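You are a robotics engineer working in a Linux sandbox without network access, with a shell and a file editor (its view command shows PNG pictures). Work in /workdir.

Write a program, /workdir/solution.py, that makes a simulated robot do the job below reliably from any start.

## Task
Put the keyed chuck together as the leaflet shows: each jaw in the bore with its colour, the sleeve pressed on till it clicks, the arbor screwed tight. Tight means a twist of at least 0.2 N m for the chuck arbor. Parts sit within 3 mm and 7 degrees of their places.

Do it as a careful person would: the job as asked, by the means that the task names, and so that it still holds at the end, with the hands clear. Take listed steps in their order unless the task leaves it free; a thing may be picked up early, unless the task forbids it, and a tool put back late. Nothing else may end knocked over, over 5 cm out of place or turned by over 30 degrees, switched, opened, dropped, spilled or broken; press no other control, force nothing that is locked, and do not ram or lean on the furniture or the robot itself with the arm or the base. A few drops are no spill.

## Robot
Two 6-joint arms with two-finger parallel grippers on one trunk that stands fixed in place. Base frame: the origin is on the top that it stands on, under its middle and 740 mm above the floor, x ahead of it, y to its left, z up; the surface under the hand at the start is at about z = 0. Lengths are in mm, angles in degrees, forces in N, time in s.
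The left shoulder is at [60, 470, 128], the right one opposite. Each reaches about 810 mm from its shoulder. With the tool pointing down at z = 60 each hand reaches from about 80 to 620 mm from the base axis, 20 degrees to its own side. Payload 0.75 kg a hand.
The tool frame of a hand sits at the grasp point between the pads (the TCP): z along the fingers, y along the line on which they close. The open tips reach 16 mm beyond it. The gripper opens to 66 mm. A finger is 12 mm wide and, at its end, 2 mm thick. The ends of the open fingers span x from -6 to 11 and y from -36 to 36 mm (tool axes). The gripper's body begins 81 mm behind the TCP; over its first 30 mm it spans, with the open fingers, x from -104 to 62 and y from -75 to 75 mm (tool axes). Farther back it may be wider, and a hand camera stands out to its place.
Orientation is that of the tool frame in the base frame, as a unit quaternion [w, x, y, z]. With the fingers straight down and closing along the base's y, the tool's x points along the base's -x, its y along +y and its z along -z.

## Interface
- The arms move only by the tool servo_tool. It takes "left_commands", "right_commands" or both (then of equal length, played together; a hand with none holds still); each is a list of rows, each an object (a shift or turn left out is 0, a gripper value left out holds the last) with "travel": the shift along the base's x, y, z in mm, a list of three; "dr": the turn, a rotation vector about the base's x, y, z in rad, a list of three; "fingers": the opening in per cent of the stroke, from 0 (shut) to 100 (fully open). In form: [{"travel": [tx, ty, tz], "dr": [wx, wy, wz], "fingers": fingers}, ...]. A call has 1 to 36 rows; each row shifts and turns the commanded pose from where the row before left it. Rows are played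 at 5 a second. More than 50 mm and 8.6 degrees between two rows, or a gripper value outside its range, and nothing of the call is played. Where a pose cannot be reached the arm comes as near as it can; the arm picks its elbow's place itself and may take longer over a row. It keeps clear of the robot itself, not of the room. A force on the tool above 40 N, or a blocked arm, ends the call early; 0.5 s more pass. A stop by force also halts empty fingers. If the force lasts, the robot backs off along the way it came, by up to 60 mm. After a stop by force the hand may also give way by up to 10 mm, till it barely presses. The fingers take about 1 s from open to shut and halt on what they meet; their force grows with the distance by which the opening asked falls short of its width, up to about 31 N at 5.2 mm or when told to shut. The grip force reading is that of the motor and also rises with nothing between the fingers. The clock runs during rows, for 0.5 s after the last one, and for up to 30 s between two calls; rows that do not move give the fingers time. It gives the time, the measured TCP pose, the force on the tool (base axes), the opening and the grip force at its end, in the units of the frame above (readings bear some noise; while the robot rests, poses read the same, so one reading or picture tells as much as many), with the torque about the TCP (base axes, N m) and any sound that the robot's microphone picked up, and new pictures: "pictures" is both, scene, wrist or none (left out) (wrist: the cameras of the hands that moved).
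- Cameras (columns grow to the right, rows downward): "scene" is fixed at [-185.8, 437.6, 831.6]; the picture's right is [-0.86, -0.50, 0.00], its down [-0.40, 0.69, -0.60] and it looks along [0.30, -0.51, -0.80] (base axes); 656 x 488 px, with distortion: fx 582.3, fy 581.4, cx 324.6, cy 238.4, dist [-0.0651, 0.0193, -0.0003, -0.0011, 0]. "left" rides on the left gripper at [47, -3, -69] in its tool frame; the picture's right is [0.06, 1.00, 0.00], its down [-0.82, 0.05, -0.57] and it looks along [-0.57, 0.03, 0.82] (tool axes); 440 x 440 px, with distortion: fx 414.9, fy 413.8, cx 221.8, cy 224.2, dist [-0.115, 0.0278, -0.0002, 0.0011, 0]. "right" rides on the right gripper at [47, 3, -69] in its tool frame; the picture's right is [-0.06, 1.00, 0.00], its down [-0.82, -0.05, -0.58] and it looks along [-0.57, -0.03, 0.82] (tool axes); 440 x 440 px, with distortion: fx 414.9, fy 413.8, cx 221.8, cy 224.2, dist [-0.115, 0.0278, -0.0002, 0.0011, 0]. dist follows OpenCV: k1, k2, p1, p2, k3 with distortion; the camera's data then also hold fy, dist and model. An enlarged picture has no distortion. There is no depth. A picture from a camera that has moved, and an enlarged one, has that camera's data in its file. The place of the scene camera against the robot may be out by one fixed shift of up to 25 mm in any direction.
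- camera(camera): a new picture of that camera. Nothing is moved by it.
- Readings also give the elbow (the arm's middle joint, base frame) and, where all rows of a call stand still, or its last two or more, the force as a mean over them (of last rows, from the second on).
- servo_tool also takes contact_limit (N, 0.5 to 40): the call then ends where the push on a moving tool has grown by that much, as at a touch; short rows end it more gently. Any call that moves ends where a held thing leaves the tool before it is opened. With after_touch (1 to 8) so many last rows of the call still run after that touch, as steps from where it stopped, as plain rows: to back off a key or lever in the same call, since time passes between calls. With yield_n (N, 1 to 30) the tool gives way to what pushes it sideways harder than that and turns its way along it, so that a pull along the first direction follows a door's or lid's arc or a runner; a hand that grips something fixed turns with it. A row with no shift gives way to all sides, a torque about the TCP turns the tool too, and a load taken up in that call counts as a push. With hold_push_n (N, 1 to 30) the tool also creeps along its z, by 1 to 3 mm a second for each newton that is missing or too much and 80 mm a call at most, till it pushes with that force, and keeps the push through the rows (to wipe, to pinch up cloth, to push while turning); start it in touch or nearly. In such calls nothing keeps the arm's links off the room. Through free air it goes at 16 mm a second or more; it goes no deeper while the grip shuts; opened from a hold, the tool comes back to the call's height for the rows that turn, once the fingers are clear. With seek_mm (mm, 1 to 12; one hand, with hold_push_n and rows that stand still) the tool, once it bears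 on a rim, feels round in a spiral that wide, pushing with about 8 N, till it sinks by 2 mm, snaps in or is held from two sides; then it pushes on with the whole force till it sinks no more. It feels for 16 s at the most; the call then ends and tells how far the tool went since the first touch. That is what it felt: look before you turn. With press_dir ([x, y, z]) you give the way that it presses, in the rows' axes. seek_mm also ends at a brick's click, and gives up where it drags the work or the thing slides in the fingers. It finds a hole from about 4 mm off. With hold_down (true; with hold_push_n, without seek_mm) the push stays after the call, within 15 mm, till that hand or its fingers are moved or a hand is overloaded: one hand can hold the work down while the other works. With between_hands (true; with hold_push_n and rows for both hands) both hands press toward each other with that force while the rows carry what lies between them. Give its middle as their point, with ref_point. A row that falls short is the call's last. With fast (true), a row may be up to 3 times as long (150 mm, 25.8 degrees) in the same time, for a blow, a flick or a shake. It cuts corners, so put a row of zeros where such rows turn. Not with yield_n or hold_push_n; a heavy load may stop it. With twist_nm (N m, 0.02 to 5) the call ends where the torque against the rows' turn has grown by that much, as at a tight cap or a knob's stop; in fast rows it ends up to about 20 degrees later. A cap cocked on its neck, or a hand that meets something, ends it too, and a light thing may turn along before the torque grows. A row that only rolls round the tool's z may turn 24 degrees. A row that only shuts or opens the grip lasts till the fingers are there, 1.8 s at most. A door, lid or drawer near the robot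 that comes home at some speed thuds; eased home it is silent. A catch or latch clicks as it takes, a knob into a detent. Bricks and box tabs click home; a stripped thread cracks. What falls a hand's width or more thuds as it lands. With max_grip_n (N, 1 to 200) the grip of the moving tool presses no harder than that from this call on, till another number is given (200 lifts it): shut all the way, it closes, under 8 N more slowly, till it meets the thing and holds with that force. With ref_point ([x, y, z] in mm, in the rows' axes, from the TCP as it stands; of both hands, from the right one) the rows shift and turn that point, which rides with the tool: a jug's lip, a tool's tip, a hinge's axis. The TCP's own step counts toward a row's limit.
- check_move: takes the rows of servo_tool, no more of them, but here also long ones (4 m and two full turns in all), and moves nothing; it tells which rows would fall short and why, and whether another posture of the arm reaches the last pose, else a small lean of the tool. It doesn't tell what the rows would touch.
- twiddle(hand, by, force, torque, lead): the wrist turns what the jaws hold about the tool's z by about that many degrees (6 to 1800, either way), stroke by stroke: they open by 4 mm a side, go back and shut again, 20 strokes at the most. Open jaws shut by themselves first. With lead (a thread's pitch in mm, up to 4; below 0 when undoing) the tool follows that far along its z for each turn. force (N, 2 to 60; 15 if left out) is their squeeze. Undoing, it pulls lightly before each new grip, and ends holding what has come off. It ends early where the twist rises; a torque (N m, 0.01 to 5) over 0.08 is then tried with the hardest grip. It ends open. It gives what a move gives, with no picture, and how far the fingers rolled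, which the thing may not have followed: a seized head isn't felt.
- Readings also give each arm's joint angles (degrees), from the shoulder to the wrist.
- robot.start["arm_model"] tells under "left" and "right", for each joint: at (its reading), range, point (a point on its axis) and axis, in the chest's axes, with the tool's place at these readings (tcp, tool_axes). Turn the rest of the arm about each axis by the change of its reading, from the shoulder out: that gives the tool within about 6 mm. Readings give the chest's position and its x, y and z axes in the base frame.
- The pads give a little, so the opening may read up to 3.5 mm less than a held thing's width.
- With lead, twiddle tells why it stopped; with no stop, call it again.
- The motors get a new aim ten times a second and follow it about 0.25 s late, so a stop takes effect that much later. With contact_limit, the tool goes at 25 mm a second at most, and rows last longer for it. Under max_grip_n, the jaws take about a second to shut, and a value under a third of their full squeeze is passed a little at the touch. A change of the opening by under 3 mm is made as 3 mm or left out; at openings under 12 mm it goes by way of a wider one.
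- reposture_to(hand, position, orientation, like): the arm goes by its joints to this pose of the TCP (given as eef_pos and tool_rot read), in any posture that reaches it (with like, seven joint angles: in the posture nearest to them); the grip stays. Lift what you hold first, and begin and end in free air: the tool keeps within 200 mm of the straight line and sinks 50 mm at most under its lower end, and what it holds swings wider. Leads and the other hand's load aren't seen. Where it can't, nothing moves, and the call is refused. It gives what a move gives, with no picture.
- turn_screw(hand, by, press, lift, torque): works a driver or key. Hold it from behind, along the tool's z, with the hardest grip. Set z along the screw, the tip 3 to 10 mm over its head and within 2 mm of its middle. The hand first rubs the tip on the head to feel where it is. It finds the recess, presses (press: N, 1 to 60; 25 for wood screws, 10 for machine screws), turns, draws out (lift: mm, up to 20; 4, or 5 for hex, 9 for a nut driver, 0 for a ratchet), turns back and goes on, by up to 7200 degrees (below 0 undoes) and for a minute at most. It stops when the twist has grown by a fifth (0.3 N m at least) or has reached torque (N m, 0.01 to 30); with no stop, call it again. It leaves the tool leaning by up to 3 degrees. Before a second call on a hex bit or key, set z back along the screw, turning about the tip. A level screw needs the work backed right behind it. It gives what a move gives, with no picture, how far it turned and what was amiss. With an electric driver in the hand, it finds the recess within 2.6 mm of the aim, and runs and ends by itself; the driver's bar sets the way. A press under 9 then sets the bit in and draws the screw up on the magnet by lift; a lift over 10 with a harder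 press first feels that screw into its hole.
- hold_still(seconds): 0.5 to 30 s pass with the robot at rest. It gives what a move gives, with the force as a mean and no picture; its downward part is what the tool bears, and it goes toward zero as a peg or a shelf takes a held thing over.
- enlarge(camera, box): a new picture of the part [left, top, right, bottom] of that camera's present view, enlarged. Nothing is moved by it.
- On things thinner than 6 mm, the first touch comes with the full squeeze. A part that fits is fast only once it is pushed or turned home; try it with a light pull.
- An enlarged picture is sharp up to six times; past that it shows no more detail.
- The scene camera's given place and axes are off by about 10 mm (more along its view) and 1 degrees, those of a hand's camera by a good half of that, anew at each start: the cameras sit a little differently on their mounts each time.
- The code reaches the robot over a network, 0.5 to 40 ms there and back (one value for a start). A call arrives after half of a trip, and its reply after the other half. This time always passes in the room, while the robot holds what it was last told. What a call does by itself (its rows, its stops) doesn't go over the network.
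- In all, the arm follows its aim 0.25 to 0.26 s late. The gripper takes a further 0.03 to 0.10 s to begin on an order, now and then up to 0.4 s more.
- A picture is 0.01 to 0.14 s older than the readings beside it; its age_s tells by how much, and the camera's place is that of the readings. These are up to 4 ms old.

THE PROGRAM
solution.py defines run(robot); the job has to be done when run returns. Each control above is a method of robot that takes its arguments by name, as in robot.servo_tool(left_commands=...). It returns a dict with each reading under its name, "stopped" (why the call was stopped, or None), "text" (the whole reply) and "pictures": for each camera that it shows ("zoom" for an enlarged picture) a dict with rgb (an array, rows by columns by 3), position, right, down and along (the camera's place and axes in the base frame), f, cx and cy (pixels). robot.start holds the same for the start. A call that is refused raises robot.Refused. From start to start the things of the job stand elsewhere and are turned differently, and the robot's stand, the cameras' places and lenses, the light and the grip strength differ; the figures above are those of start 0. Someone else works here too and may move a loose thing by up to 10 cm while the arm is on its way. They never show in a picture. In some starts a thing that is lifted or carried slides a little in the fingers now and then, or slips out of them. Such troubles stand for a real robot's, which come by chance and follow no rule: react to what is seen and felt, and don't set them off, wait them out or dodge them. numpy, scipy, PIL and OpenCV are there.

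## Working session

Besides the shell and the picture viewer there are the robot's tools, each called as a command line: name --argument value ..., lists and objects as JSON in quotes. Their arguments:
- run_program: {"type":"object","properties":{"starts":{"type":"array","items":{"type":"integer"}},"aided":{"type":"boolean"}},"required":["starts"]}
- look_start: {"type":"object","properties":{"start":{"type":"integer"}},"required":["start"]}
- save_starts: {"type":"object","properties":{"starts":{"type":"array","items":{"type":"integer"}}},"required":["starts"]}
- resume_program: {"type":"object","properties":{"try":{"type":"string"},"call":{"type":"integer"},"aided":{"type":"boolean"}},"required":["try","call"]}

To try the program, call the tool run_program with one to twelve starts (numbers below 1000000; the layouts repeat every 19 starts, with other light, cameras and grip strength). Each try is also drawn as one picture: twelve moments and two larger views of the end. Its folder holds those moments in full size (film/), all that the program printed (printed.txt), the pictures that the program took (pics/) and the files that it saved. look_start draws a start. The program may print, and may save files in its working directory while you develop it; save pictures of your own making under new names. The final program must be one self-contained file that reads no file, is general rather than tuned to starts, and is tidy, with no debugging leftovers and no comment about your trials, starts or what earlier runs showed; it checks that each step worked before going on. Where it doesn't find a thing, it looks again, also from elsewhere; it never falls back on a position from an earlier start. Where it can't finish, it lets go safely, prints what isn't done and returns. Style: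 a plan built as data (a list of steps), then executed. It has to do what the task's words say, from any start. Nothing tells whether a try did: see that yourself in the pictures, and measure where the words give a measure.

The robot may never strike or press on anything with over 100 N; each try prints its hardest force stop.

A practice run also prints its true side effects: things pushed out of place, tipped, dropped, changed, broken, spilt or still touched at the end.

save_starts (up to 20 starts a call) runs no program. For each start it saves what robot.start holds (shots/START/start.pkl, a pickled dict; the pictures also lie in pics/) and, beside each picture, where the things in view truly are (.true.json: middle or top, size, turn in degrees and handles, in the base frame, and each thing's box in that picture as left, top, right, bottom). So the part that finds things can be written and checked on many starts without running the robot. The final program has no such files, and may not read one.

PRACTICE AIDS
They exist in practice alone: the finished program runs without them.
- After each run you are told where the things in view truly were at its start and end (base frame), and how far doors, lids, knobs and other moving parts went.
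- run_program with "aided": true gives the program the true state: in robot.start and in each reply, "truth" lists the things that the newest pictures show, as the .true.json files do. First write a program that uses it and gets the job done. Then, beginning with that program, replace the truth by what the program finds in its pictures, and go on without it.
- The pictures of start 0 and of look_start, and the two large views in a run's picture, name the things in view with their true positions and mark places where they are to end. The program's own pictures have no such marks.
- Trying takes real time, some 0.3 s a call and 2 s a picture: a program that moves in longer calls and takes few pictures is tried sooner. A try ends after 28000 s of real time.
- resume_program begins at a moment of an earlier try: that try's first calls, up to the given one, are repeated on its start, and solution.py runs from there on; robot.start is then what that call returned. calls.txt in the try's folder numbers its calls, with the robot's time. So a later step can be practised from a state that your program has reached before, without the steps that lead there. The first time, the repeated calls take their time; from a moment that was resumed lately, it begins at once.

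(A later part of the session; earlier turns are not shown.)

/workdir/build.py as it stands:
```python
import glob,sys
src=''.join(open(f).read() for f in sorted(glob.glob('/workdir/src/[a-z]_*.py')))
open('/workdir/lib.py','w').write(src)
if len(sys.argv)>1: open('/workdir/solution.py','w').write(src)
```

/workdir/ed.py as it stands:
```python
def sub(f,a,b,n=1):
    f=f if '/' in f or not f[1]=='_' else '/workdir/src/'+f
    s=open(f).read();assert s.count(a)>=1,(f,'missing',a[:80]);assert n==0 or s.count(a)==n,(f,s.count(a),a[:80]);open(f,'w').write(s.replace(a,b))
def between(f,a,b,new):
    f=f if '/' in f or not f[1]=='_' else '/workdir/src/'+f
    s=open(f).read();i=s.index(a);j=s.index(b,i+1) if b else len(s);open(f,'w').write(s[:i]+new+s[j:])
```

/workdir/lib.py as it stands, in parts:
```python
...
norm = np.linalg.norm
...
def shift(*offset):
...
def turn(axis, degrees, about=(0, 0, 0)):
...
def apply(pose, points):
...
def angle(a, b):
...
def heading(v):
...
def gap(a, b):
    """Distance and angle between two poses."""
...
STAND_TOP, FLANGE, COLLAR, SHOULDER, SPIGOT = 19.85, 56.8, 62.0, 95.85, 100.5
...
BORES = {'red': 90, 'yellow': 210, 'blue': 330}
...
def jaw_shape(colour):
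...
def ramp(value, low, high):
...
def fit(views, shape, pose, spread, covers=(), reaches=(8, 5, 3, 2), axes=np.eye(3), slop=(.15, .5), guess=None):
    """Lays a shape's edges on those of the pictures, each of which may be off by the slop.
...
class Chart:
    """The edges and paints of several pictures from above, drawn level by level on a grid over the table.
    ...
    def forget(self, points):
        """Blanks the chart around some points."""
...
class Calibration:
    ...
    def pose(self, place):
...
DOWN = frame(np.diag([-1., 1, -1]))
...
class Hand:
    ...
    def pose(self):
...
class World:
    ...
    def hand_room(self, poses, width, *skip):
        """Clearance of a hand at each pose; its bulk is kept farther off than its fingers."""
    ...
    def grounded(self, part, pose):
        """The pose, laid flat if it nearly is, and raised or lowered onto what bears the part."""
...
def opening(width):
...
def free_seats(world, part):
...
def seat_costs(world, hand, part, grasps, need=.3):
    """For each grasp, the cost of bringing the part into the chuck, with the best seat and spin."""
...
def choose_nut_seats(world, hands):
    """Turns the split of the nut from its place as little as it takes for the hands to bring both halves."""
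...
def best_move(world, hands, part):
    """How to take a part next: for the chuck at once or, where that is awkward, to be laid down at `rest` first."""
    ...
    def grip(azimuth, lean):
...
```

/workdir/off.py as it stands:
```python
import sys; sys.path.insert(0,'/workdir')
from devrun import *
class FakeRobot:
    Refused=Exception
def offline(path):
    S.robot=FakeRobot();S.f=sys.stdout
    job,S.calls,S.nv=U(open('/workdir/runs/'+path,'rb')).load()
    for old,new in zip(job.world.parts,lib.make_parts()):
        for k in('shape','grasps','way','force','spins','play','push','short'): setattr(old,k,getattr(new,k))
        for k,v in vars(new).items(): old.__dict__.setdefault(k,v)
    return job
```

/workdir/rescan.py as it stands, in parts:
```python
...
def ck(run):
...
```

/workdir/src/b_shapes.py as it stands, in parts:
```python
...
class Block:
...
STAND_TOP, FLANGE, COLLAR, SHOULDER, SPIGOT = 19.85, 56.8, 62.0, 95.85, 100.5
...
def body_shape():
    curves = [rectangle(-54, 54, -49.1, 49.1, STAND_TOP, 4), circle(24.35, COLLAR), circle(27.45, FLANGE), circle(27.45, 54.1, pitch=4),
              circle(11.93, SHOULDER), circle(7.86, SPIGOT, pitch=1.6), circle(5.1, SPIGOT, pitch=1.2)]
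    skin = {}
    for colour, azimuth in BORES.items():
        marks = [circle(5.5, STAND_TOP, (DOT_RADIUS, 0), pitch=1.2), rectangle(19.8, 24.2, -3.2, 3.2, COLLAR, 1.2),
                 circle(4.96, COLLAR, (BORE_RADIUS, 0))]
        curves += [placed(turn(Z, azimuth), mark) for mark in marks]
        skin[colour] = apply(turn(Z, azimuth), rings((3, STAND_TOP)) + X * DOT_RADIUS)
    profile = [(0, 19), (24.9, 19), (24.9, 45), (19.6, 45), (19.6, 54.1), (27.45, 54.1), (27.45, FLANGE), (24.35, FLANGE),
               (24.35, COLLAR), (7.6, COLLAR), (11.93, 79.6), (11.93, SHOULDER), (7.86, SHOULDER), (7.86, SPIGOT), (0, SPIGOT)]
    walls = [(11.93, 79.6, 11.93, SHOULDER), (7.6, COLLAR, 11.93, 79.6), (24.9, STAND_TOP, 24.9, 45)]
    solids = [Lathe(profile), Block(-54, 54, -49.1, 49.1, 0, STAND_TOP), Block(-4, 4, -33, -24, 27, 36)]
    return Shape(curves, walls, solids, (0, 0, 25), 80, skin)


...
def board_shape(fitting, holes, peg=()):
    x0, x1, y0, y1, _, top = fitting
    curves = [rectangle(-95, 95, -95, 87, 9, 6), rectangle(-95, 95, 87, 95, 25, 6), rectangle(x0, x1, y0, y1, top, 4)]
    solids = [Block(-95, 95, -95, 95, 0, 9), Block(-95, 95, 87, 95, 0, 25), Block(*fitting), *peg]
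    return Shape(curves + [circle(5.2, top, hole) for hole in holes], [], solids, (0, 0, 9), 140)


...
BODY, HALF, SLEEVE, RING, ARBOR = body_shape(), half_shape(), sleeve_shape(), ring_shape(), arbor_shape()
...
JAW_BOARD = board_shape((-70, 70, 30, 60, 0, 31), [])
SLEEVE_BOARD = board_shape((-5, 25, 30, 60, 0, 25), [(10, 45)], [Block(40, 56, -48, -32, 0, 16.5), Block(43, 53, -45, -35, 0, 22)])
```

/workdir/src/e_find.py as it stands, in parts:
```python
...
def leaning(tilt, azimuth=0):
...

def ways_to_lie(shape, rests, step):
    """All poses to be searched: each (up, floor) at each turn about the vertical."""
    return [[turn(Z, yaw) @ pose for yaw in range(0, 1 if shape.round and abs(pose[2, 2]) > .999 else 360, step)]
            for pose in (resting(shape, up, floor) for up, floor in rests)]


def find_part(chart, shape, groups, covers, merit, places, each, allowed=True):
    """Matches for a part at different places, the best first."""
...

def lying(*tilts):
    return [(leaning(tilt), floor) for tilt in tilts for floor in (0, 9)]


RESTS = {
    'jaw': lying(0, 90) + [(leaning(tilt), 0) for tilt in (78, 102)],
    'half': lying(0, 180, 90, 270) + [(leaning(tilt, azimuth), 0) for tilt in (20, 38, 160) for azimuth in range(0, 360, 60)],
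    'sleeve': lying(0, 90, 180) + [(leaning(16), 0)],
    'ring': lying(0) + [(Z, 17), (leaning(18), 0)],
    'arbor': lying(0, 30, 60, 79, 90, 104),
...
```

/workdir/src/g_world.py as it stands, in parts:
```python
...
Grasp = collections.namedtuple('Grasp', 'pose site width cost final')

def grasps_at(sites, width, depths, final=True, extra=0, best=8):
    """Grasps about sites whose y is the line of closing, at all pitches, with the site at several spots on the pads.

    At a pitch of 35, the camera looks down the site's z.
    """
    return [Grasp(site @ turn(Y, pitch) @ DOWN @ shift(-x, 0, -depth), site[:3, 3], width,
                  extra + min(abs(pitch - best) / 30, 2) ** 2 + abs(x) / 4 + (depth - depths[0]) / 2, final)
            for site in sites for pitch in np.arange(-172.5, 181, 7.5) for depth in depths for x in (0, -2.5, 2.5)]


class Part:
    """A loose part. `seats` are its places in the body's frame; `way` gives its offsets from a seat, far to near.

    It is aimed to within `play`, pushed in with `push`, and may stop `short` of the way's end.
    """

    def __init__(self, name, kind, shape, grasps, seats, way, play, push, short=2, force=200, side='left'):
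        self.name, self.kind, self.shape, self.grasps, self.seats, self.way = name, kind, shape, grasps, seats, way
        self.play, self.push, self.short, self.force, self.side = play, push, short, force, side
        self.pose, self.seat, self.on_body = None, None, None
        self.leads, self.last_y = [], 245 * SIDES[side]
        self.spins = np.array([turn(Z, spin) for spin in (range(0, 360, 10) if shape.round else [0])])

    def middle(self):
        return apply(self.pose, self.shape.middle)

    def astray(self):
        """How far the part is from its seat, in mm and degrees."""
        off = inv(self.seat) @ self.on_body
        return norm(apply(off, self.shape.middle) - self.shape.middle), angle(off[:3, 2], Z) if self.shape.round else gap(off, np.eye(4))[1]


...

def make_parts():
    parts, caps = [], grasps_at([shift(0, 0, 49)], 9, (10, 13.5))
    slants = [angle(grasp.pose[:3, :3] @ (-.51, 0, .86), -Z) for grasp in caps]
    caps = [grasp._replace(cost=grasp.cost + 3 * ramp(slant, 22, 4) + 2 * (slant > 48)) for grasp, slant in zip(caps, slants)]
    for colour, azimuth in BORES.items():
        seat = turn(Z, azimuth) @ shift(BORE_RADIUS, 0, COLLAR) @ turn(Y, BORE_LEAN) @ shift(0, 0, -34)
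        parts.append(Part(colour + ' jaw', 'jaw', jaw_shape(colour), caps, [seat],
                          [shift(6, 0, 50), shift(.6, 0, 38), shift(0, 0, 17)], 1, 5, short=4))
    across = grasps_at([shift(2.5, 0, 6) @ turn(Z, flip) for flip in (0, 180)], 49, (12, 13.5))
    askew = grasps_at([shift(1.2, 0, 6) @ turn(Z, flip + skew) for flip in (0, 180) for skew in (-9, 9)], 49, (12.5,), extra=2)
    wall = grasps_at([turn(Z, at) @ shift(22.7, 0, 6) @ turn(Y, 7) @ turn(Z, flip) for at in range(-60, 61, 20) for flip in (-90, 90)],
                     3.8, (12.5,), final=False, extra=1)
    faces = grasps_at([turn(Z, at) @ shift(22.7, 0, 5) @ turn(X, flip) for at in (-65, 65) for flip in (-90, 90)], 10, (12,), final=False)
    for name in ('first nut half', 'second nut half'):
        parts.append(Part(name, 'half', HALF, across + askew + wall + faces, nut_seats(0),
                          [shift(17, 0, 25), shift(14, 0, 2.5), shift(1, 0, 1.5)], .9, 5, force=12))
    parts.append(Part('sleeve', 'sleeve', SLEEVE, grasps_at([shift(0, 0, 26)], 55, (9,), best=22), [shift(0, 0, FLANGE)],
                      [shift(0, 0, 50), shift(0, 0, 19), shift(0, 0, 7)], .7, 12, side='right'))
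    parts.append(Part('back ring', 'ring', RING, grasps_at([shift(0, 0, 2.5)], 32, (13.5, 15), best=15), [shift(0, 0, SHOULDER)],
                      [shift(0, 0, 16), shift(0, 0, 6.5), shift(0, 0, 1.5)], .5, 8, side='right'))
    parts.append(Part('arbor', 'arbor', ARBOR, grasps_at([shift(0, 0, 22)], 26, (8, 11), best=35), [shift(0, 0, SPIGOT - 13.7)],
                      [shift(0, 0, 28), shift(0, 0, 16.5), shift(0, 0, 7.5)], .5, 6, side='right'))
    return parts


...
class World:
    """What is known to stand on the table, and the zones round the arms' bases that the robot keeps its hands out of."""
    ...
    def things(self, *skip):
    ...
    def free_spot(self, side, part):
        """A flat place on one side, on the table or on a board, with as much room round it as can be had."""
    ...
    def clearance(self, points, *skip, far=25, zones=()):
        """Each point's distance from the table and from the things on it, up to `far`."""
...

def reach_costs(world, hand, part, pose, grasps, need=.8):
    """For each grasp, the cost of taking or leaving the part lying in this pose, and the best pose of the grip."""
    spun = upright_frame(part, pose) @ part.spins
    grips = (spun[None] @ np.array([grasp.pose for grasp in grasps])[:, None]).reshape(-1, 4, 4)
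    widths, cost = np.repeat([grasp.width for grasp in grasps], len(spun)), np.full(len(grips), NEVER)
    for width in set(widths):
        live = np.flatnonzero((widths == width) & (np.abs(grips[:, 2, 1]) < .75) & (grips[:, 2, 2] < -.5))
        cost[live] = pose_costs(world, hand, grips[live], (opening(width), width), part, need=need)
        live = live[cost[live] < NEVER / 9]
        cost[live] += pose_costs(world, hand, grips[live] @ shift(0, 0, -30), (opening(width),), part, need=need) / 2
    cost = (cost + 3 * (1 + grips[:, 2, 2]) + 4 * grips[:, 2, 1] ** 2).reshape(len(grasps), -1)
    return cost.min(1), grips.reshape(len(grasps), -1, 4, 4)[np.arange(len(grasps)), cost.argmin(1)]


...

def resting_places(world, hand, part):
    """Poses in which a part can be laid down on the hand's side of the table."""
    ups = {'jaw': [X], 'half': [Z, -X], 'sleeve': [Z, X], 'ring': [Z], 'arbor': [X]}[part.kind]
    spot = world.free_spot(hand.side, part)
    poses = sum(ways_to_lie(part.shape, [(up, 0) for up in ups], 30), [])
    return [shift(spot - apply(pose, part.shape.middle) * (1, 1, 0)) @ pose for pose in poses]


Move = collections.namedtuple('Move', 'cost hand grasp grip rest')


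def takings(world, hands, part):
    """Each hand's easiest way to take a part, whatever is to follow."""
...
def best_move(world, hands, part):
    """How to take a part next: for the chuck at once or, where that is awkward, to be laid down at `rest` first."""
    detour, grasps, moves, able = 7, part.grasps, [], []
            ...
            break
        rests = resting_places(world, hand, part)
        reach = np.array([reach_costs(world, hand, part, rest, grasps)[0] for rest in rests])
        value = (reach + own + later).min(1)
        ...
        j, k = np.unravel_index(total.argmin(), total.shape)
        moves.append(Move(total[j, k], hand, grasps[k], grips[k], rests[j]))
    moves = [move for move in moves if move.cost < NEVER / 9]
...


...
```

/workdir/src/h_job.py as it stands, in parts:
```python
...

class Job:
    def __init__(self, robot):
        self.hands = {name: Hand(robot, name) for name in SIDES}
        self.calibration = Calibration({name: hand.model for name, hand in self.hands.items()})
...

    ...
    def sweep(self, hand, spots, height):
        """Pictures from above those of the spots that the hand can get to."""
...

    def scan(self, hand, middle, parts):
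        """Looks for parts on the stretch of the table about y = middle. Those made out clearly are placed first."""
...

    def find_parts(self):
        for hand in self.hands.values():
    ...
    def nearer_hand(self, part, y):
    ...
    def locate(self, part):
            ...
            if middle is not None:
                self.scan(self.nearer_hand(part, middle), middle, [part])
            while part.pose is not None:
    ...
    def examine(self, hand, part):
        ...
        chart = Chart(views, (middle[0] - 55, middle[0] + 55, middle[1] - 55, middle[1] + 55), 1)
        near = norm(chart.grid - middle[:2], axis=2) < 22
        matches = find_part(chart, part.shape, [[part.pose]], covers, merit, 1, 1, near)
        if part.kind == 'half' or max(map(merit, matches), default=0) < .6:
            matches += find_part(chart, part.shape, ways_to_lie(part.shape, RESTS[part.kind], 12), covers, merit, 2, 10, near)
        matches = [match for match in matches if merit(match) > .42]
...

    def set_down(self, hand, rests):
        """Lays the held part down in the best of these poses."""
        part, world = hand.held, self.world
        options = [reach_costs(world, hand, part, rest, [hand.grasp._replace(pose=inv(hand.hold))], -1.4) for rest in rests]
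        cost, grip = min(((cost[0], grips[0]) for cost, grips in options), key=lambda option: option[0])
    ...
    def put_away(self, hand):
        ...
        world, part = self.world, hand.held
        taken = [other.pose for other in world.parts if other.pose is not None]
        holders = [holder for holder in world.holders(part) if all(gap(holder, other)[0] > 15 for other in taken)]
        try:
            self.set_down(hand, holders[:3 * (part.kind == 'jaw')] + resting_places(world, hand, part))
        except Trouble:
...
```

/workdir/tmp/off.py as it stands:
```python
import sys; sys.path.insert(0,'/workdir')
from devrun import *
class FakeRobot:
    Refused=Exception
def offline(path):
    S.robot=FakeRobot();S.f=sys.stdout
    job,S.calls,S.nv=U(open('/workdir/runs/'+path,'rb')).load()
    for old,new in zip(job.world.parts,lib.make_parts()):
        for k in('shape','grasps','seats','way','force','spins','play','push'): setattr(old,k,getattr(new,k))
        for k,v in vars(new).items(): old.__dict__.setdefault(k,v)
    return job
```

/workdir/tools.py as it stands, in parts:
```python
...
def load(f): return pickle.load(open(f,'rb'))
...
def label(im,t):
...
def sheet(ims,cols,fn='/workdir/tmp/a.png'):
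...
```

View /workdir/tmp/a.png

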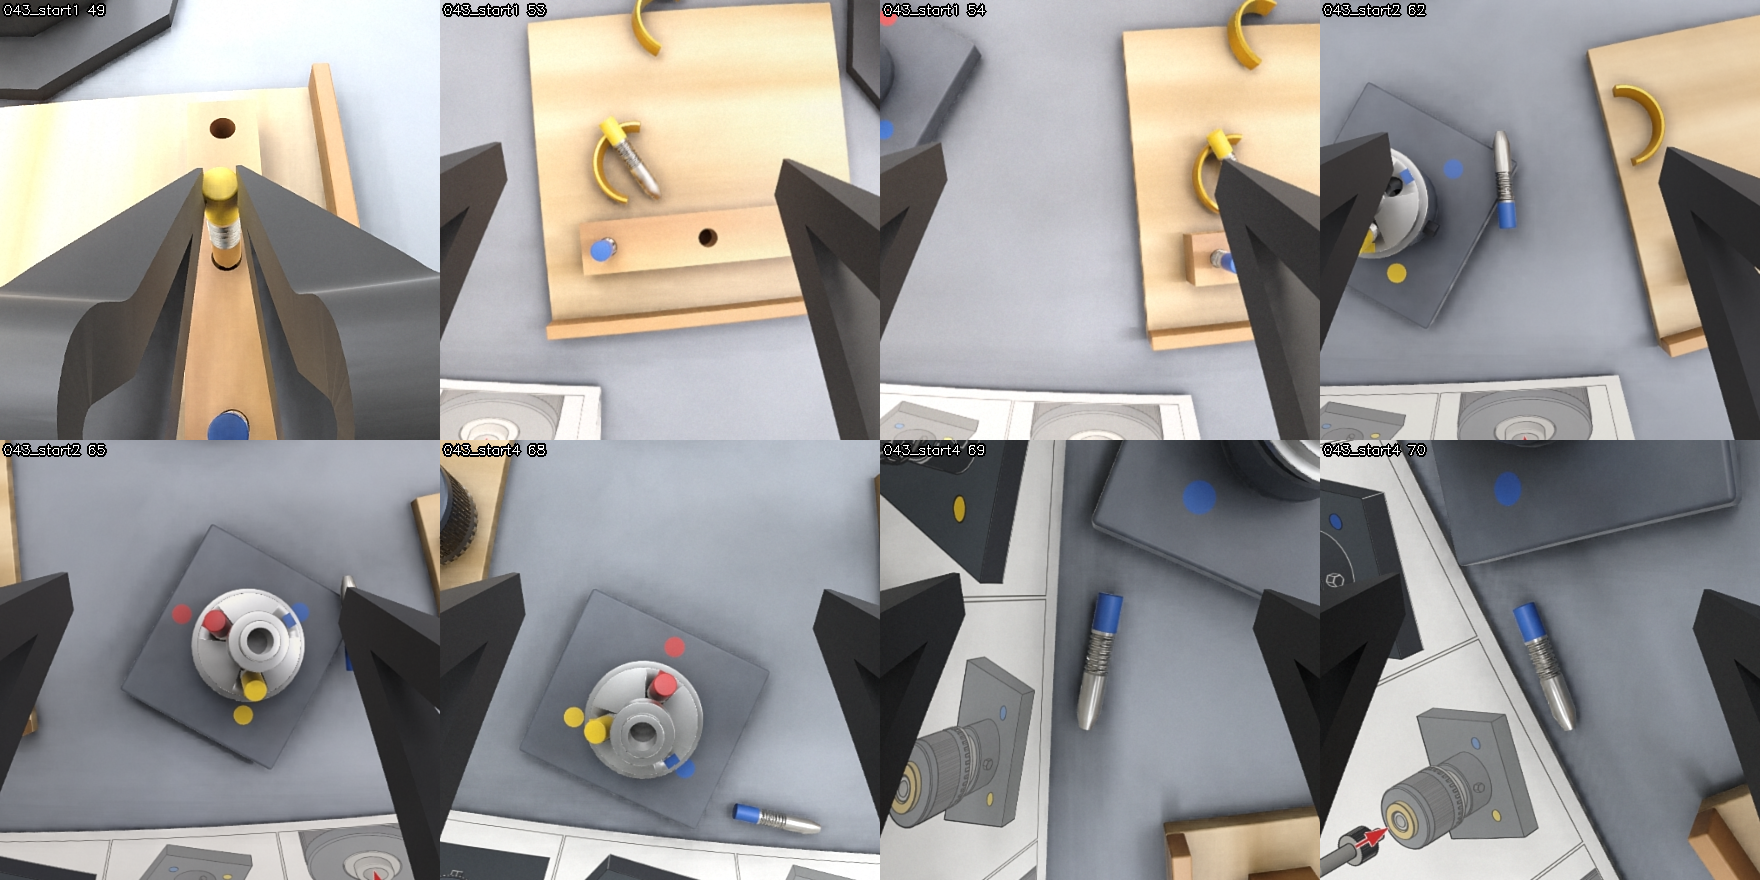

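```bash
cd /workdir && python - <<'E'
from ed import *
between('h_job.py','    def scan(self','    def find_parts(','''    def scan(self, hand, middle, parts, spots=SCAN):
        """Looks for parts on the stretch of the table about y = middle: quickly for those that show clearly, then thoroughly."""
        world, box = self.world, (-70, 340, middle - 205, middle + 205)
        views = self.sweep(hand, [(x, middle + hand.side * y) for x, y in spots], 170)
        for known, floors, places, least in (([*world.fixed.values(), (BODY, world.body)], (0, 9), 4, .52), ([], FLOORS, 12, .33)):
            chart = Chart(views, box, 1.7, known)
            allowed = world.clearance(np.dstack([chart.grid, np.full(chart.grid.shape[:2], 25)]), JAW_BOARD, SLEEVE_BOARD, *world.parts) > 4
            for part in parts:
                if part.pose is None:
                    for other in world.parts:
                        if other.pose is not None and (known or other.shape is part.shape):
                            chart.forget(apply(other.pose, other.shape.points))
                    merit, covers = functools.partial(world.merit, part), world.things()
                    matches = find_part(chart, part.shape, ways_to_lie(part.shape, rests(part.kind, floors), 15), covers, merit, places, 7, allowed)
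                    matches += [fit(views, part.shape, pose, (3, 2), covers, (5, 3, 2)) for pose in world.holders(part)]
                    part.leads = [match.pose for match in sorted(matches, key=merit, reverse=True)[:3] if merit(match) > least]
                    part.pose = part.leads.pop(0) if part.leads else None

''')
sub('h_job.py','''

class Job:''','''
SCAN = [(205, 95), (85, 95), (85, 0), (205, 0), (205, -95), (85, -95)]
CLOSE_SCAN = [(260, 120), (170, 130), (70, 120), (70, 40), (170, 50), (260, 40), (260, -40), (170, -50), (70, -40), (70, -120), (170, -130),
              (260, -120)]


class Job:''')
sub('h_job.py','self.scan(self.nearer_hand(part, middle), middle, [part])','self.scan(self.nearer_hand(part, middle), middle, [part], CLOSE_SCAN)')
sub('h_job.py','ways_to_lie(part.shape, RESTS[part.kind], 12)','ways_to_lie(part.shape, rests(part.kind, floors), 12)')
sub('h_job.py','''        near = norm(chart.grid - middle[:2], axis=2) < 22
''','''        near, floors = norm(chart.grid - middle[:2], axis=2) < 22, FLOORS[:2 + (norm((middle - world.body[:3, 3])[:2]) < 90)]
''')
between('e_find.py','def lying(*tilts)',None,'''def rests(kind, floors):
    """The ways in which a kind of part comes to rest, as (up, floor)."""
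    level, propped = {
        'jaw': ((0, 78, 90, 102), [(leaning(tilt), 0) for tilt in (64, 116)]),
        'half': ((0, 90, 180, 270), [(leaning(tilt, azimuth), 0) for tilt in (20, 38, 160) for azimuth in range(0, 360, 60)]),
        'sleeve': ((0, 90, 180), [(leaning(16), 0)]),
        'ring': ((0, 18), [(Z, 17)]),
        'arbor': ((0, 30, 60, 79, 90, 104), []),
    }[kind]
    return [(leaning(tilt), floor) for tilt in level for floor in floors] + propped


FLOORS = (0, 9, 20)
''')
sub('b_shapes.py',"solids = [Block(-95, 95, -95, 95, 0, 9), Block(-95, 95, 87, 95, 0, 25), Block(*fitting), *peg]","solids = [Block(-95, 95, -95, 95, -20, 9), Block(-95, 95, 87, 95, 0, 25), Block(*fitting), *peg]")
sub('b_shapes.py',"Block(-54, 54, -49.1, 49.1, 0, STAND_TOP)","Block(-54, 54, -49.1, 49.1, -10, STAND_TOP)")
E
sed -i 's/def set_down(self, hand, rests)/def set_down(self, hand, places)/; s/-1.4) for rest in rests\]/-1.4) for rest in places]/' src/h_job.py
python - <<'E'
from ed import *
between('g_world.py','def resting_places(','Move = ','''def resting_places(world, hand, part):
    """Poses in which a part can be laid down on the hand's side of the table."""
    ups = {'jaw': [X], 'half': [Z, -X], 'sleeve': [Z, X], 'ring': [Z], 'arbor': [X]}[part.kind]
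    spot, taken = world.free_spot(hand.side, part), [other.pose for other in world.parts if other.pose is not None]
    holes = [hole for hole in world.holders(part) if part.kind == 'jaw' and all(gap(hole, other)[0] > 15 for other in taken)]
    poses = sum(ways_to_lie(part.shape, [(up, 0) for up in ups], 30), [])
    return holes + [shift(spot - apply(pose, part.shape.middle) * (1, 1, 0)) @ pose for pose in poses]


''')
sub('g_world.py','''        rests = resting_places(world, hand, part)
        reach = np.array([reach_costs(world, hand, part, rest, grasps)[0] for rest in rests])''','''        places = resting_places(world, hand, part)
        reach = np.array([reach_costs(world, hand, part, place, grasps)[0] for place in places])''')
sub('g_world.py','grips[k], rests[j]))','grips[k], places[j]))')
sub('g_world.py','''def resting_places''','''def resting_places''')
sub('e_find.py','def ways_to_lie(shape, rests, step)','def ways_to_lie(shape, ways, step)')
sub('e_find.py','for up, floor in rests)]','for up, floor in ways)]')
sub('h_job.py','''        taken = [other.pose for other in world.parts if other.pose is not None]
        holders = [holder for holder in world.holders(part) if all(gap(holder, other)[0] > 15 for other in taken)]
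''','')
sub('h_job.py',"holders[:3 * (part.kind == 'jaw')] + resting_places","resting_places")
sub('g_world.py','''    parts, caps = [], grasps_at([shift(0, 0, 49)], 9, (10, 13.5))
''','''    parts, caps = [], grasps_at([shift(0, 0, 48)], 9, (10, 13.5)) + grasps_at([shift(0, 0, 46)], 9, (14.5,), extra=5, aside=3.5)
''')
sub('g_world.py','final=True, extra=0, best=8):','final=True, extra=0, best=8, aside=2.5):')
sub('g_world.py','for x in (0, -2.5, 2.5)]','for x in (0, -aside, aside)]')
E
python build.py
cat > t2.py <<'E'
from rescan import *
lib.log=log
def test(run,ns,name,middle,ckf=None):
    job=offline(run+'/'+ckf) if ckf else ck(run);w=job.world;vs=views(job,run,ns);p=w.part(name);p.pose=p.on_body=None
    job.sweep=lambda *a:vs;t=time.time();job.scan(job.hands['left'],middle,[p])
    T=sum([tr(TN[name],load(f'runs/{run}/v{n:03d}.pkl')['truth']) for n in ns],[])
    print(run,name,pp(p.pose),p.pose is not None and p.middle().round(),len(p.leads),T[0]['centre'],T[0]['tilt'],f'{time.time()-t:.0f}s')
    return job
if __name__=='__main__':
    test('045_start18',range(27,33),'arbor',-245);test('043_start5',range(27,33),'arbor',-245)
    test('043_start1',range(50,56),'yellow jaw',245,'ck_132.pkl');test('043_start2',range(62,66),'blue jaw',0,'ck_205.pkl');test('043_start4',range(65,69),'blue jaw',0,'ck_231.pkl')
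E
python t2.py
```

```text
045_start18 arbor [ 229.8 -199.7   10.5] t32@178 x4 [ 212. -199.   39.] 1 [211.0, -200.0, 39.0] 32 22s
043_start5 arbor [ 193.3 -183.9   11.2] t30@19 x-163 [ 209. -179.   40.] 0 [210.0, -178.0, 39.0] 31 23s
043_start1 yellow jaw [193.7 252.    8.5] t73@-142 x46 [173. 236.  16.] 2 [172.0, 236.0, 19.0] 75 18s
043_start2 blue jaw [161.2  82.2  21.8] t88@4 x116 [188.  84.  23.] 0 [178.0, 84.0, 25.0] 90 15s
043_start4 blue jaw [305.3 103.2   7.9] t93@-100 x-104 [300.  77.   7.] 0 [303.0, 73.0, 5.0] 90 5s
```

```bash
cd /workdir && cat > plan19.py <<'E'
from rescan import *
def make(n):
    run=os.path.basename((glob.glob(f'runs/04[45]_start{n}') or glob.glob(f'runs/043_start{n}') or glob.glob(f'runs/041_start{n}'))[0])
    job=ck(run);w=job.world
    if n==18: w.part('arbor').pose=shift(229.8,-199.7,10.5)@turn(Z,178)@turn(Y,32)
    if n==5: w.part('arbor').pose=shift(193.3,-183.9,11.2)@turn(Z,19)@turn(Y,30)
    if n==1: w.parts[3].pose=shift(175.4,238.5,9)@turn(Z,-96)
    for k in list(w.fixed):
        if k=='leaflet': w.fixed[k]=LEAFLET,w.fixed[k][1]
    for p in w.parts:
        p.seat=p.on_body=None
        if p.pose is not None: p.pose=w.grounded(p,p.pose)
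    return job
def plan(job,p):
    w=job.world;out=[]
    for _ in range(4):
        try: m=best_move(w,job.hands.values(),p)
        except Trouble: out.append('NONE');return ' '.join(out),free_seats(w,p)[0]
        c,[(seat,spin)]=seat_costs(w,m.hand,p,[m.grasp]);g=w.body@seat@spin@m.grasp.pose
        out.append(f"{m.cost:.0f}{m.hand.name[0]} w{m.grasp.width:.0f} r{w.hand_room(m.grip[None],opening(m.grasp.width),p)[0]:.1f} l{angle(m.grip[:3,2],-Z):.0f}"+(f">{angle(g[:3,2],-Z):.0f}" if m.rest is None else f' REST t{angle(m.rest[:3,2],Z):.0f},'))
        if m.rest is None: break
        p.pose=m.rest
    return ' '.join(out),seat
if __name__=='__main__':
  for n in map(int,sys.argv[2:]):
    job=make(n);w=job.world;out=[f'{n}']
    for p in w.parts:
        seat=free_seats(w,p)[0]
        if p.kind in sys.argv[1] and p.pose is not None:
            if p.name[:5]=='first': choose_nut_seats(w,job.hands);out.append(f'nut{heading(p.seats[0][:3,0]):.0f}')
            t,seat=plan(job,p);out.append(p.name[:3]+' '+t)
        p.seat=p.on_body=seat;p.pose=w.body@seat
    print(' | '.join(out),flush=True)
E
cat > pp <<'E'
#!/bin/bash
export OMP_NUM_THREADS=1 OPENBLAS_NUM_THREADS=1
python plan19.py $1 ${2:-0 1 2 3 4 5 6 7 8} > tmp/p1.txt 2>&1 &  python plan19.py $1 ${3:-9 10 11 12 14 15 16 17 18} > tmp/p2.txt 2>&1; wait; cat tmp/p1.txt tmp/p2.txt
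E
chmod +x pp; time ./pp half,sleeve,ring,arbor
```

```text
0 | nut30 | fir 16l w4 r3.9 l14 REST t0, 5l w49 r2.5 l30>30 | sec 23l w49 r5.2 l33 REST t0, 7l w49 r1.6 l30>30 | sle 2r w55 r17.2 l37>38 | bac 4r w32 r8.3 l30>30 | arb 7r w26 r3.2 l42>68
1 | nut0 | fir 18l w4 r1.3 l7 REST t0, 6l w49 r2.5 l30>30 | sec 21l w4 r2.6 l16 REST t0, 7l w49 r2.4 l37>38 | sle 2r w55 r15.7 l30>30 | bac 4r w32 r8.3 l30>30 | arb NONE
2 | nut0 | fir 8l w49 r1.6 l23>23 | sec 19l w4 r0.9 l10 REST t0, 4l w49 r2.2 l15>15 | sle 1r w55 r14.2 l15>15 | bac 3r w32 r8.2 l15>15 | arb 21r w26 r3.7 l38 REST t90, 4r w26 r3.3 l38>53
3 | nut30 | fir 6l w49 r2.3 l30>30 | sec 21l w49 r2.2 l37 REST t0, 7l w49 r2.5 l30>30 | sle 2r w55 r17.3 l37>38 | bac 5r w32 r8.1 l37>38 | arb 18r w26 r1.3 l23 REST t90, 3r w26 r3.5 l45>45
4 | nut0 | fir 2l w49 r3.5 l0>0 | sec 5l w49 r2.6 l22>23 | sle 0r w55 r17.9 l15>15 | bac 4r w32 r8.3 l30>30 | arb 9r w26 r1.0 l28>68
5 | nut0 | fir 4l w49 r1.3 l12>23 | sec 4l w49 r2.5 l22>23 | sle 1r w55 r16.8 l22>23 | bac 3r w32 r8.2 l15>15 | arb 2r w26 r5.3 l8>23
6 | nut-15 | fir 20l w4 r2.6 l14 REST t0, 6l w49 r2.4 l38>38 | sec 25l w4 r1.5 l10 REST t0, 11l w49 r1.3 l30>30 | sle 4r w55 r18.8 l37>53 | bac 4r w32 r8.3 l30>30 | arb NONE
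7 | nut45 | fir NONE | sec 6l w49 r1.0 l25>38 | sle 2r w55 r13.0 l30>30 | bac 4r w32 r8.3 l30>30 | arb 25r w26 r5.6 l34 REST t90, 7r w26 r2.6 l25>68
8 | nut0 | fir 19l w4 r1.1 l7 REST t0, 4l w49 r2.2 l15>15 | sec 20l w4 r0.9 l10 REST t0, 6l w49 r2.2 l15>15 | sle 1r w55 r17.3 l30>30 | bac 4r w32 r8.3 l30>30 | arb 6r w26 r1.8 l47>45
9 | nut30 | fir 18l w49 r2.8 l42 REST t90, 4l w49 r11.7 l52>38 | sec 4l w49 r2.5 l23>23 | sle 1r w55 r17.5 l22>23 | bac 3r w32 r8.2 l15>15 | arb NONE
10 | nut0 | fir 9l w49 r2.5 l7>8 | sec NONE | sle 1r w55 r14.0 l15>15 | bac 3r w32 r8.2 l15>15 | arb 15r w26 r4.9 l0 REST t90, 3r w26 r3.5 l45>45
11 | nut0 | fir NONE | sec NONE | sle 2r w55 r17.1 l37>38 | bac 4r w32 r8.3 l30>30 | arb 9r w26 r2.1 l25>68
Traceback (most recent call last):
  File "/workdir/plan19.py", line 30, in <module>
    if p.name[:5]=='first': choose_nut_seats(w,job.hands);out.append(f'nut{heading(p.seats[0][:3,0]):.0f}')
                            ~~~~~~~~~~~~~~~~^^^^^^^^^^^^^
  File "/workdir/lib.py", line 1320, in choose_nut_seats
    cost += (seat_costs(world, hands[half.side], half, grasps)[0] + [grasp.cost for grasp in grasps]).min()
             ~~~~~~~~~~^^^^^^^^^^^^^^^^^^^^^^^^^^^^^^^^^^^^^^^
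  File "/workdir/lib.py", line 1304, in seat_costs
    cost[live] += pose_costs(world, hand, poses[live] @ shift(0, 0, -back), (width + extra,), part, *twin, need=need) / 2
                  ~~~~~~~~~~^^^^^^^^^^^^^^^^^^^^^^^^^^^^^^^^^^^^^^^^^^^^^^^^^^^^^^^^^^^^^^^^^^^^^^^^^^^^^^^^^^^^^^^^^
  File "/workdir/lib.py", line 1256, in pose_costs
    cost = np.where((margin > need) & (poses[:, 2, 2] < -.3), 6 * ramp(margin, 5, -5) + hand.misgivings(q), NEVER)
                                                                                        ~~~~~~~~~~~~~~~^^^
  File "/workdir/lib.py", line 950, in misgivings
    return sum(3 * ramp(np.abs(q - balk).max(-1), 22, 6) for balk in self.balks)
                                                                     ^^^^^^^^^^
AttributeError: 'Hand' object has no attribute 'balks'
real	1m44.732s
user	2m19.293s
sys	0m0.547s
```

```bash
cd /workdir && sed -i "s/    return job\$/    for h in job.hands.values(): h.__dict__.setdefault('balks',[])\n    return job/" off.py && ./pp half,sleeve,ring,arbor "12 14 15" "16 17 18"; python - <<'E'
from tools import *
def V(run,n):
    d=load(f'runs/{run}/v{n:03d}.pkl');return label(d['pic']['rgb'].copy(),f'{run} {n}')
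sheet([V('044_start1',37),V('044_start6',37),V('045_start9',37),V('044_start7',33),V('045_start10',35),V('044_start11',33),V('044_start11',35),V('044_start11',36)],4)
E
```

```text
Traceback (most recent call last):
  File "/workdir/plan19.py", line 30, in <module>
    if p.name[:5]=='first': choose_nut_seats(w,job.hands);out.append(f'nut{heading(p.seats[0][:3,0]):.0f}')
                            ~~~~~~~~~~~~~~~~^^^^^^^^^^^^^
  File "/workdir/lib.py", line 1320, in choose_nut_seats
    cost += (seat_costs(world, hands[half.side], half, grasps)[0] + [grasp.cost for grasp in grasps]).min()
             ~~~~~~~~~~^^^^^^^^^^^^^^^^^^^^^^^^^^^^^^^^^^^^^^^
  File "/workdir/lib.py", line 1304, in seat_costs
    cost[live] += pose_costs(world, hand, poses[live] @ shift(0, 0, -back), (width + extra,), part, *twin, need=need) / 2
                  ~~~~~~~~~~^^^^^^^^^^^^^^^^^^^^^^^^^^^^^^^^^^^^^^^^^^^^^^^^^^^^^^^^^^^^^^^^^^^^^^^^^^^^^^^^^^^^^^^^^
  File "/workdir/lib.py", line 1259, in pose_costs
    room = world.hand_room(poses[live], width, *skip)
  File "/workdir/lib.py", line 1214, in hand_room
    fingers, bulk = (self.room(poses, points, *skip, zones=self.zones) for points in hand_points(round(width)))
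    ^^^^^^^^^^^^^
  File "/workdir/lib.py", line 1214, in <genexpr>
    fingers, bulk = (self.room(poses, points, *skip, zones=self.zones) for points in hand_points(round(width)))
                                                           ^^^^^^^^^^
AttributeError: 'World' object has no attribute 'zones'
16 | nut-15 | fir 8l w49 r1.7 l30>30 | sec 4l w49 r5.4 l30>30 | sle 2r w55 r17.4 l30>30 | bac 5r w32 r8.3 l30>30 | arb NONE
17 | nut30 | fir 5l w49 r2.5 l22>23 | sec NONE | sle 1r w55 r16.4 l22>23 | bac 3r w32 r8.5 l23>23 | arb NONE
18 | nut0 | fir NONE | sec 5l w49 r2.5 l23>23 | sle 2r w55 r17.2 l30>30 | bac 4r w32 r8.3 l30>30 | arb 2r w26 r6.8 l2>30
```

View /workdir/tmp/a.png

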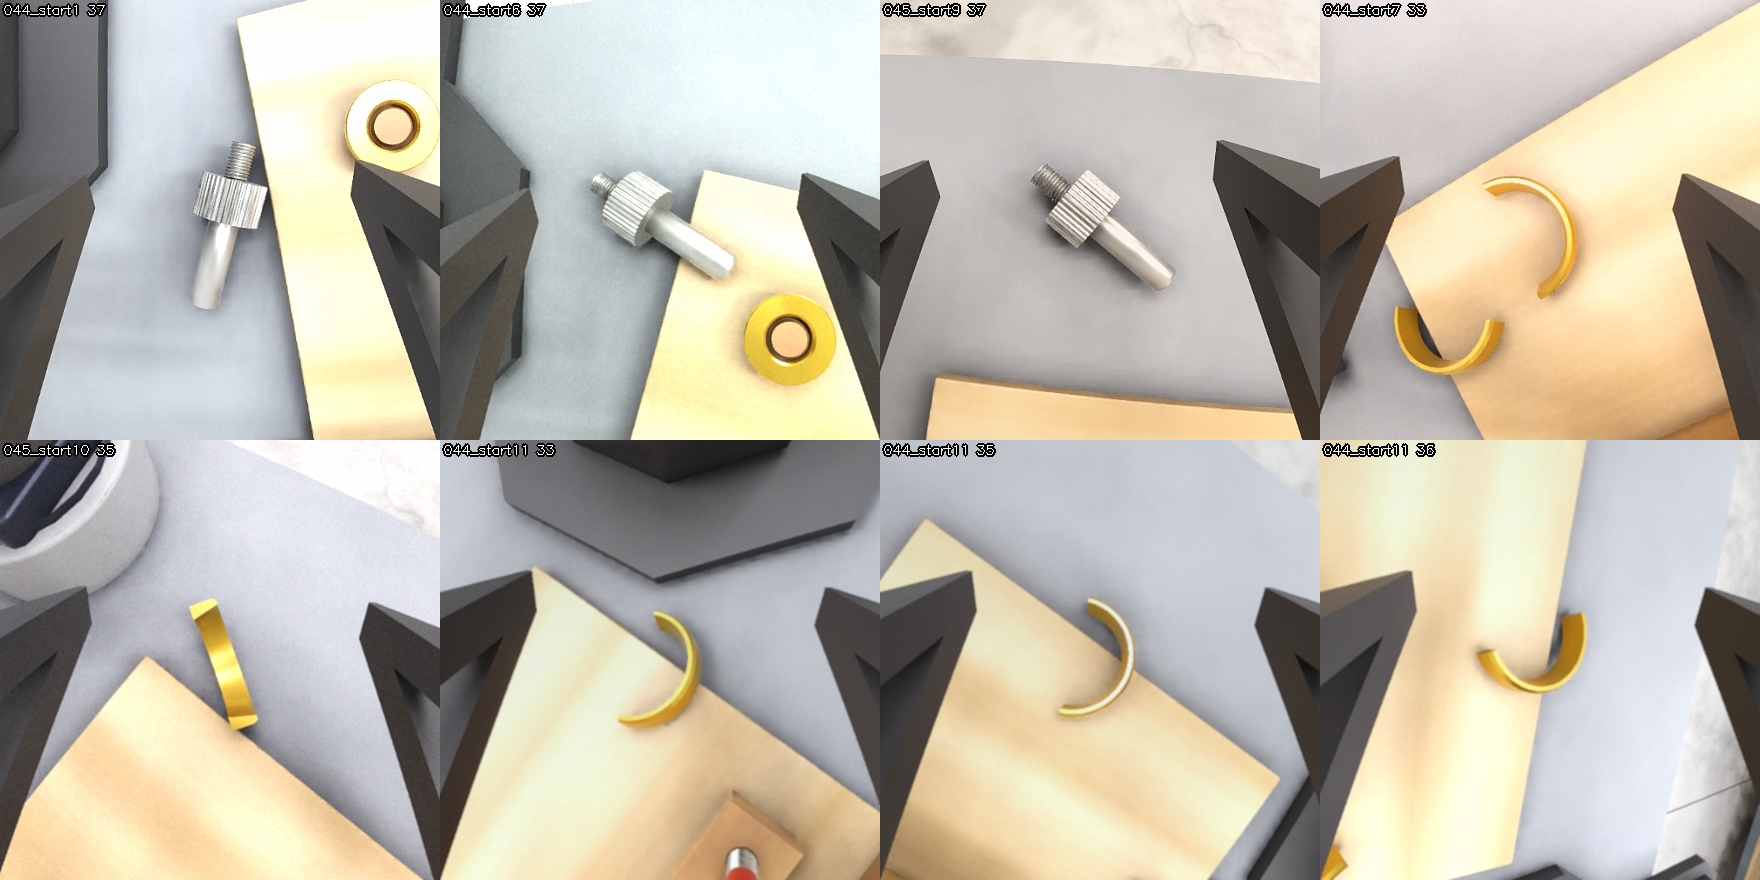

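```bash
cd /workdir && python - <<'E'
from ed import *
between('g_world.py','def grasps_at(','class Part:','''def grasps_at(sites, width, depths, final=True, extra=0, best=8, aside=2.5, step=7.5):
    """Grasps about sites whose y is the line of closing, at all pitches, with the site at several spots on the pads.

    At a pitch of 35, the camera looks down the site's z. Only a `final` grasp will do for fitting the part.
    """
    return [Grasp(site @ turn(Y, pitch) @ DOWN @ shift(-x, 0, -depth), site[:3, 3], width,
                  extra + final * min(abs(pitch - best) / 30, 2) ** 2 + abs(x) / 4 + (depth - depths[0]) / 2, final)
            for site in sites for pitch in np.arange(180, -180, -step) for depth in depths for x in (0, -aside, aside)]


def jaw_grasps():
    grasps = grasps_at([shift(0, 0, 48)], 9, (10, 13.5)) + grasps_at([shift(0, 0, 46)], 9, (14.5,), extra=5, aside=3.5)
    slants = [angle(grasp.pose[:3, :3] @ (-.51, 0, .86), -Z) for grasp in grasps]
    grasps = [grasp._replace(cost=grasp.cost + 3 * ramp(slant, 22, 4) + 2 * (slant > 48)) for grasp, slant in zip(grasps, slants)]
    askew = [shift(0, 0, z) @ turn(X, skew) for z in (14, 30, 46) for skew in (-20, 0, 20)]
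    return grasps + grasps_at(askew, 10, (14,), False, 4, aside=3.5, step=15)


def half_grasps():
    def wall(roll):
        return [turn(Z, at) @ shift(22.7, 0, 6.5) @ turn(Y, 7 + roll) @ turn(Z, flip) for at in range(-75, 76, 15) for flip in (-90, 90)]

    across = [shift(2.5, 0, 6) @ turn(Z, flip) for flip in (0, 180)]
    askew = [shift(1.2, 0, 6) @ turn(Z, flip + skew) for flip in (0, 180) for skew in (-9, 9)]
    faces = [turn(Z, at) @ shift(22.7, 0, 5) @ turn(X, flip) for at in (-70, 70) for flip in (-90, 90)]
    return (grasps_at(across, 49, (12, 13.5)) + grasps_at(askew, 49, (12.5,), extra=2) + grasps_at(faces, 10, (12,), False, 3)
            + grasps_at(wall(0), 3.8, (13,), False, 1.5, step=10) + grasps_at(wall(-15) + wall(15), 4.2, (13,), False, 5, step=12))


def arbor_grasps():
    faces = [shift(9.5, 0, 22) @ turn(Y, 90) @ turn(Z, flip) for flip in (-90, 90)]
    return (grasps_at([shift(0, 0, 22)], 26, (8, 11, 13.5), best=35) + grasps_at([shift(0, 0, 40)], 12, (11, 13.5), False, 2, step=12)
            + grasps_at(faces, 16, (13.5,), False, 3, step=180))


''')
between('g_world.py','def make_parts():','    for colour, azimuth in BORES.items():\n        seat','''def make_parts():
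    parts = []
''')
sub('g_world.py','jaw_shape(colour), caps,','jaw_shape(colour), jaw_grasps(),')
between('g_world.py',"    across = grasps_at([shift(2.5","    for name in ('first nut","")
sub('g_world.py',"HALF, across + askew + wall + faces,","HALF, half_grasps(),")
sub('g_world.py',"grasps_at([shift(0, 0, 22)], 26, (8, 11), best=35), [shift(0, 0, SPIGOT","arbor_grasps(), [shift(0, 0, SPIGOT")
sub('g_world.py','def reach_costs(world, hand, part, pose, grasps, need=.8):','def reach_costs(world, hand, part, pose, grasps, need=.4):')
sub('plan19.py',"except Trouble: out.append('NONE');","except Trouble: out.append('NONE %.0f'%min(m.cost for m in takings(w,job.hands.values(),p)));")
sub('off.py',"    return job","    job.world.__dict__.setdefault('zones',lib.World().zones)\n    return job")
E
python build.py; time ./pp half,arbor
```

```text
0 | nut30 | fir 15l w4 r4.9 l14 REST t0, 5l w49 r2.5 l30>30 | sec 22l w4 r5.3 l32 REST t0, 7l w49 r1.6 l30>30 | arb 7r w26 r3.2 l42>68
1 | nut0 | fir 17l w4 r2.3 l7 REST t0, 6l w49 r2.5 l30>30 | sec 18l w4 r2.9 l18 REST t0, 7l w49 r2.4 l37>38 | arb 13r w12 r4.6 l6 REST t90, 3r w26 r3.5 l45>45
2 | nut0 | fir 8l w49 r1.6 l23>23 | sec 17l w4 r1.8 l12 REST t0, 4l w49 r2.2 l15>15 | arb 16r w16 r4.9 l50 REST t90, 3r w26 r3.5 l45>45
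3 | nut30 | fir 6l w49 r2.3 l30>30 | sec 21l w49 r2.2 l37 REST t0, 7l w49 r2.5 l30>30 | arb 14r w16 r13.0 l23 REST t90, 3r w26 r3.5 l45>45
4 | nut0 | fir 2l w49 r3.5 l0>0 | sec 5l w49 r2.6 l22>23 | arb 8r w26 r2.4 l28>68
5 | nut0 | fir 4l w49 r1.3 l12>23 | sec 4l w49 r2.5 l22>23 | arb 2r w26 r5.3 l8>23
6 | nut-15 | fir 11l w49 r0.6 l50>38 | sec 5l w49 r2.7 l37>38 | arb 11r w26 r2.6 l45>45
7 | nut45 | fir 19l w4 r1.1 l41 REST t90, 4l w49 r11.7 l52>38 | sec 6l w49 r1.0 l25>38 | arb 24r w26 r3.4 l33 REST t90, 9r w26 r3.6 l25>68
8 | nut0 | fir 10l w49 r0.5 l15>15 | sec 19l w4 r2.2 l7 REST t0, 6l w49 r2.2 l15>15 | arb 6r w26 r1.8 l47>45
9 | nut30 | fir 14l w4 r4.9 l29 REST t90, 4l w49 r11.7 l52>38 | sec 4l w49 r2.5 l23>23 | arb 16r w16 r14.1 l40 REST t90, 4r w26 r3.3 l38>53
10 | nut0 | fir 9l w49 r2.5 l7>8 | sec NONE 500002 | arb 9r w26 r1.6 l30>68
11 | nut0 | fir 16l w4 r2.9 l11 REST t0, 3l w49 r2.2 l15>15 | sec 18l w4 r2.9 l34 REST t0, 4l w49 r2.7 l22>23 | arb 9r w26 r2.1 l25>68
12 | nut0 | fir 3l w49 r3.0 l10>30 | sec NONE 500002 | arb 5r w26 r4.0 l19>68
14 | nut0 | fir 4l w49 r3.7 l20>23 | sec 17l w4 r3.2 l19 REST t0, 4l w49 r2.2 l15>15 | arb 7r w26 r2.7 l25>68
15 | nut-30 | fir 18l w4 r1.7 l12 REST t0, 5l w49 r2.5 l30>30 | sec 18l w4 r7.1 l15 REST t0, 6l w49 r2.5 l30>30 | arb 14r w16 r9.0 l20 REST t90, 3r w26 r3.5 l45>45
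16 | nut-15 | fir 8l w49 r1.7 l30>30 | sec 4l w49 r5.4 l30>30 | arb 14r w16 r9.6 l1 REST t90, 3r w26 r3.5 l45>45
17 | nut30 | fir 5l w49 r2.5 l22>23 | sec 20l w4 r1.4 l31 REST t0, 5l w49 r2.5 l30>30 | arb 8r w26 r1.3 l38>53
18 | nut0 | fir 18l w4 r5.6 l25 REST t0, 5l w49 r2.5 l30>30 | sec 17l w49 r3.5 l0 REST t0, 6l w49 r2.5 l30>30 | arb 2r w26 r6.8 l2>30
real	3m3.982s
user	5m55.362s
sys	0m1.078s
```

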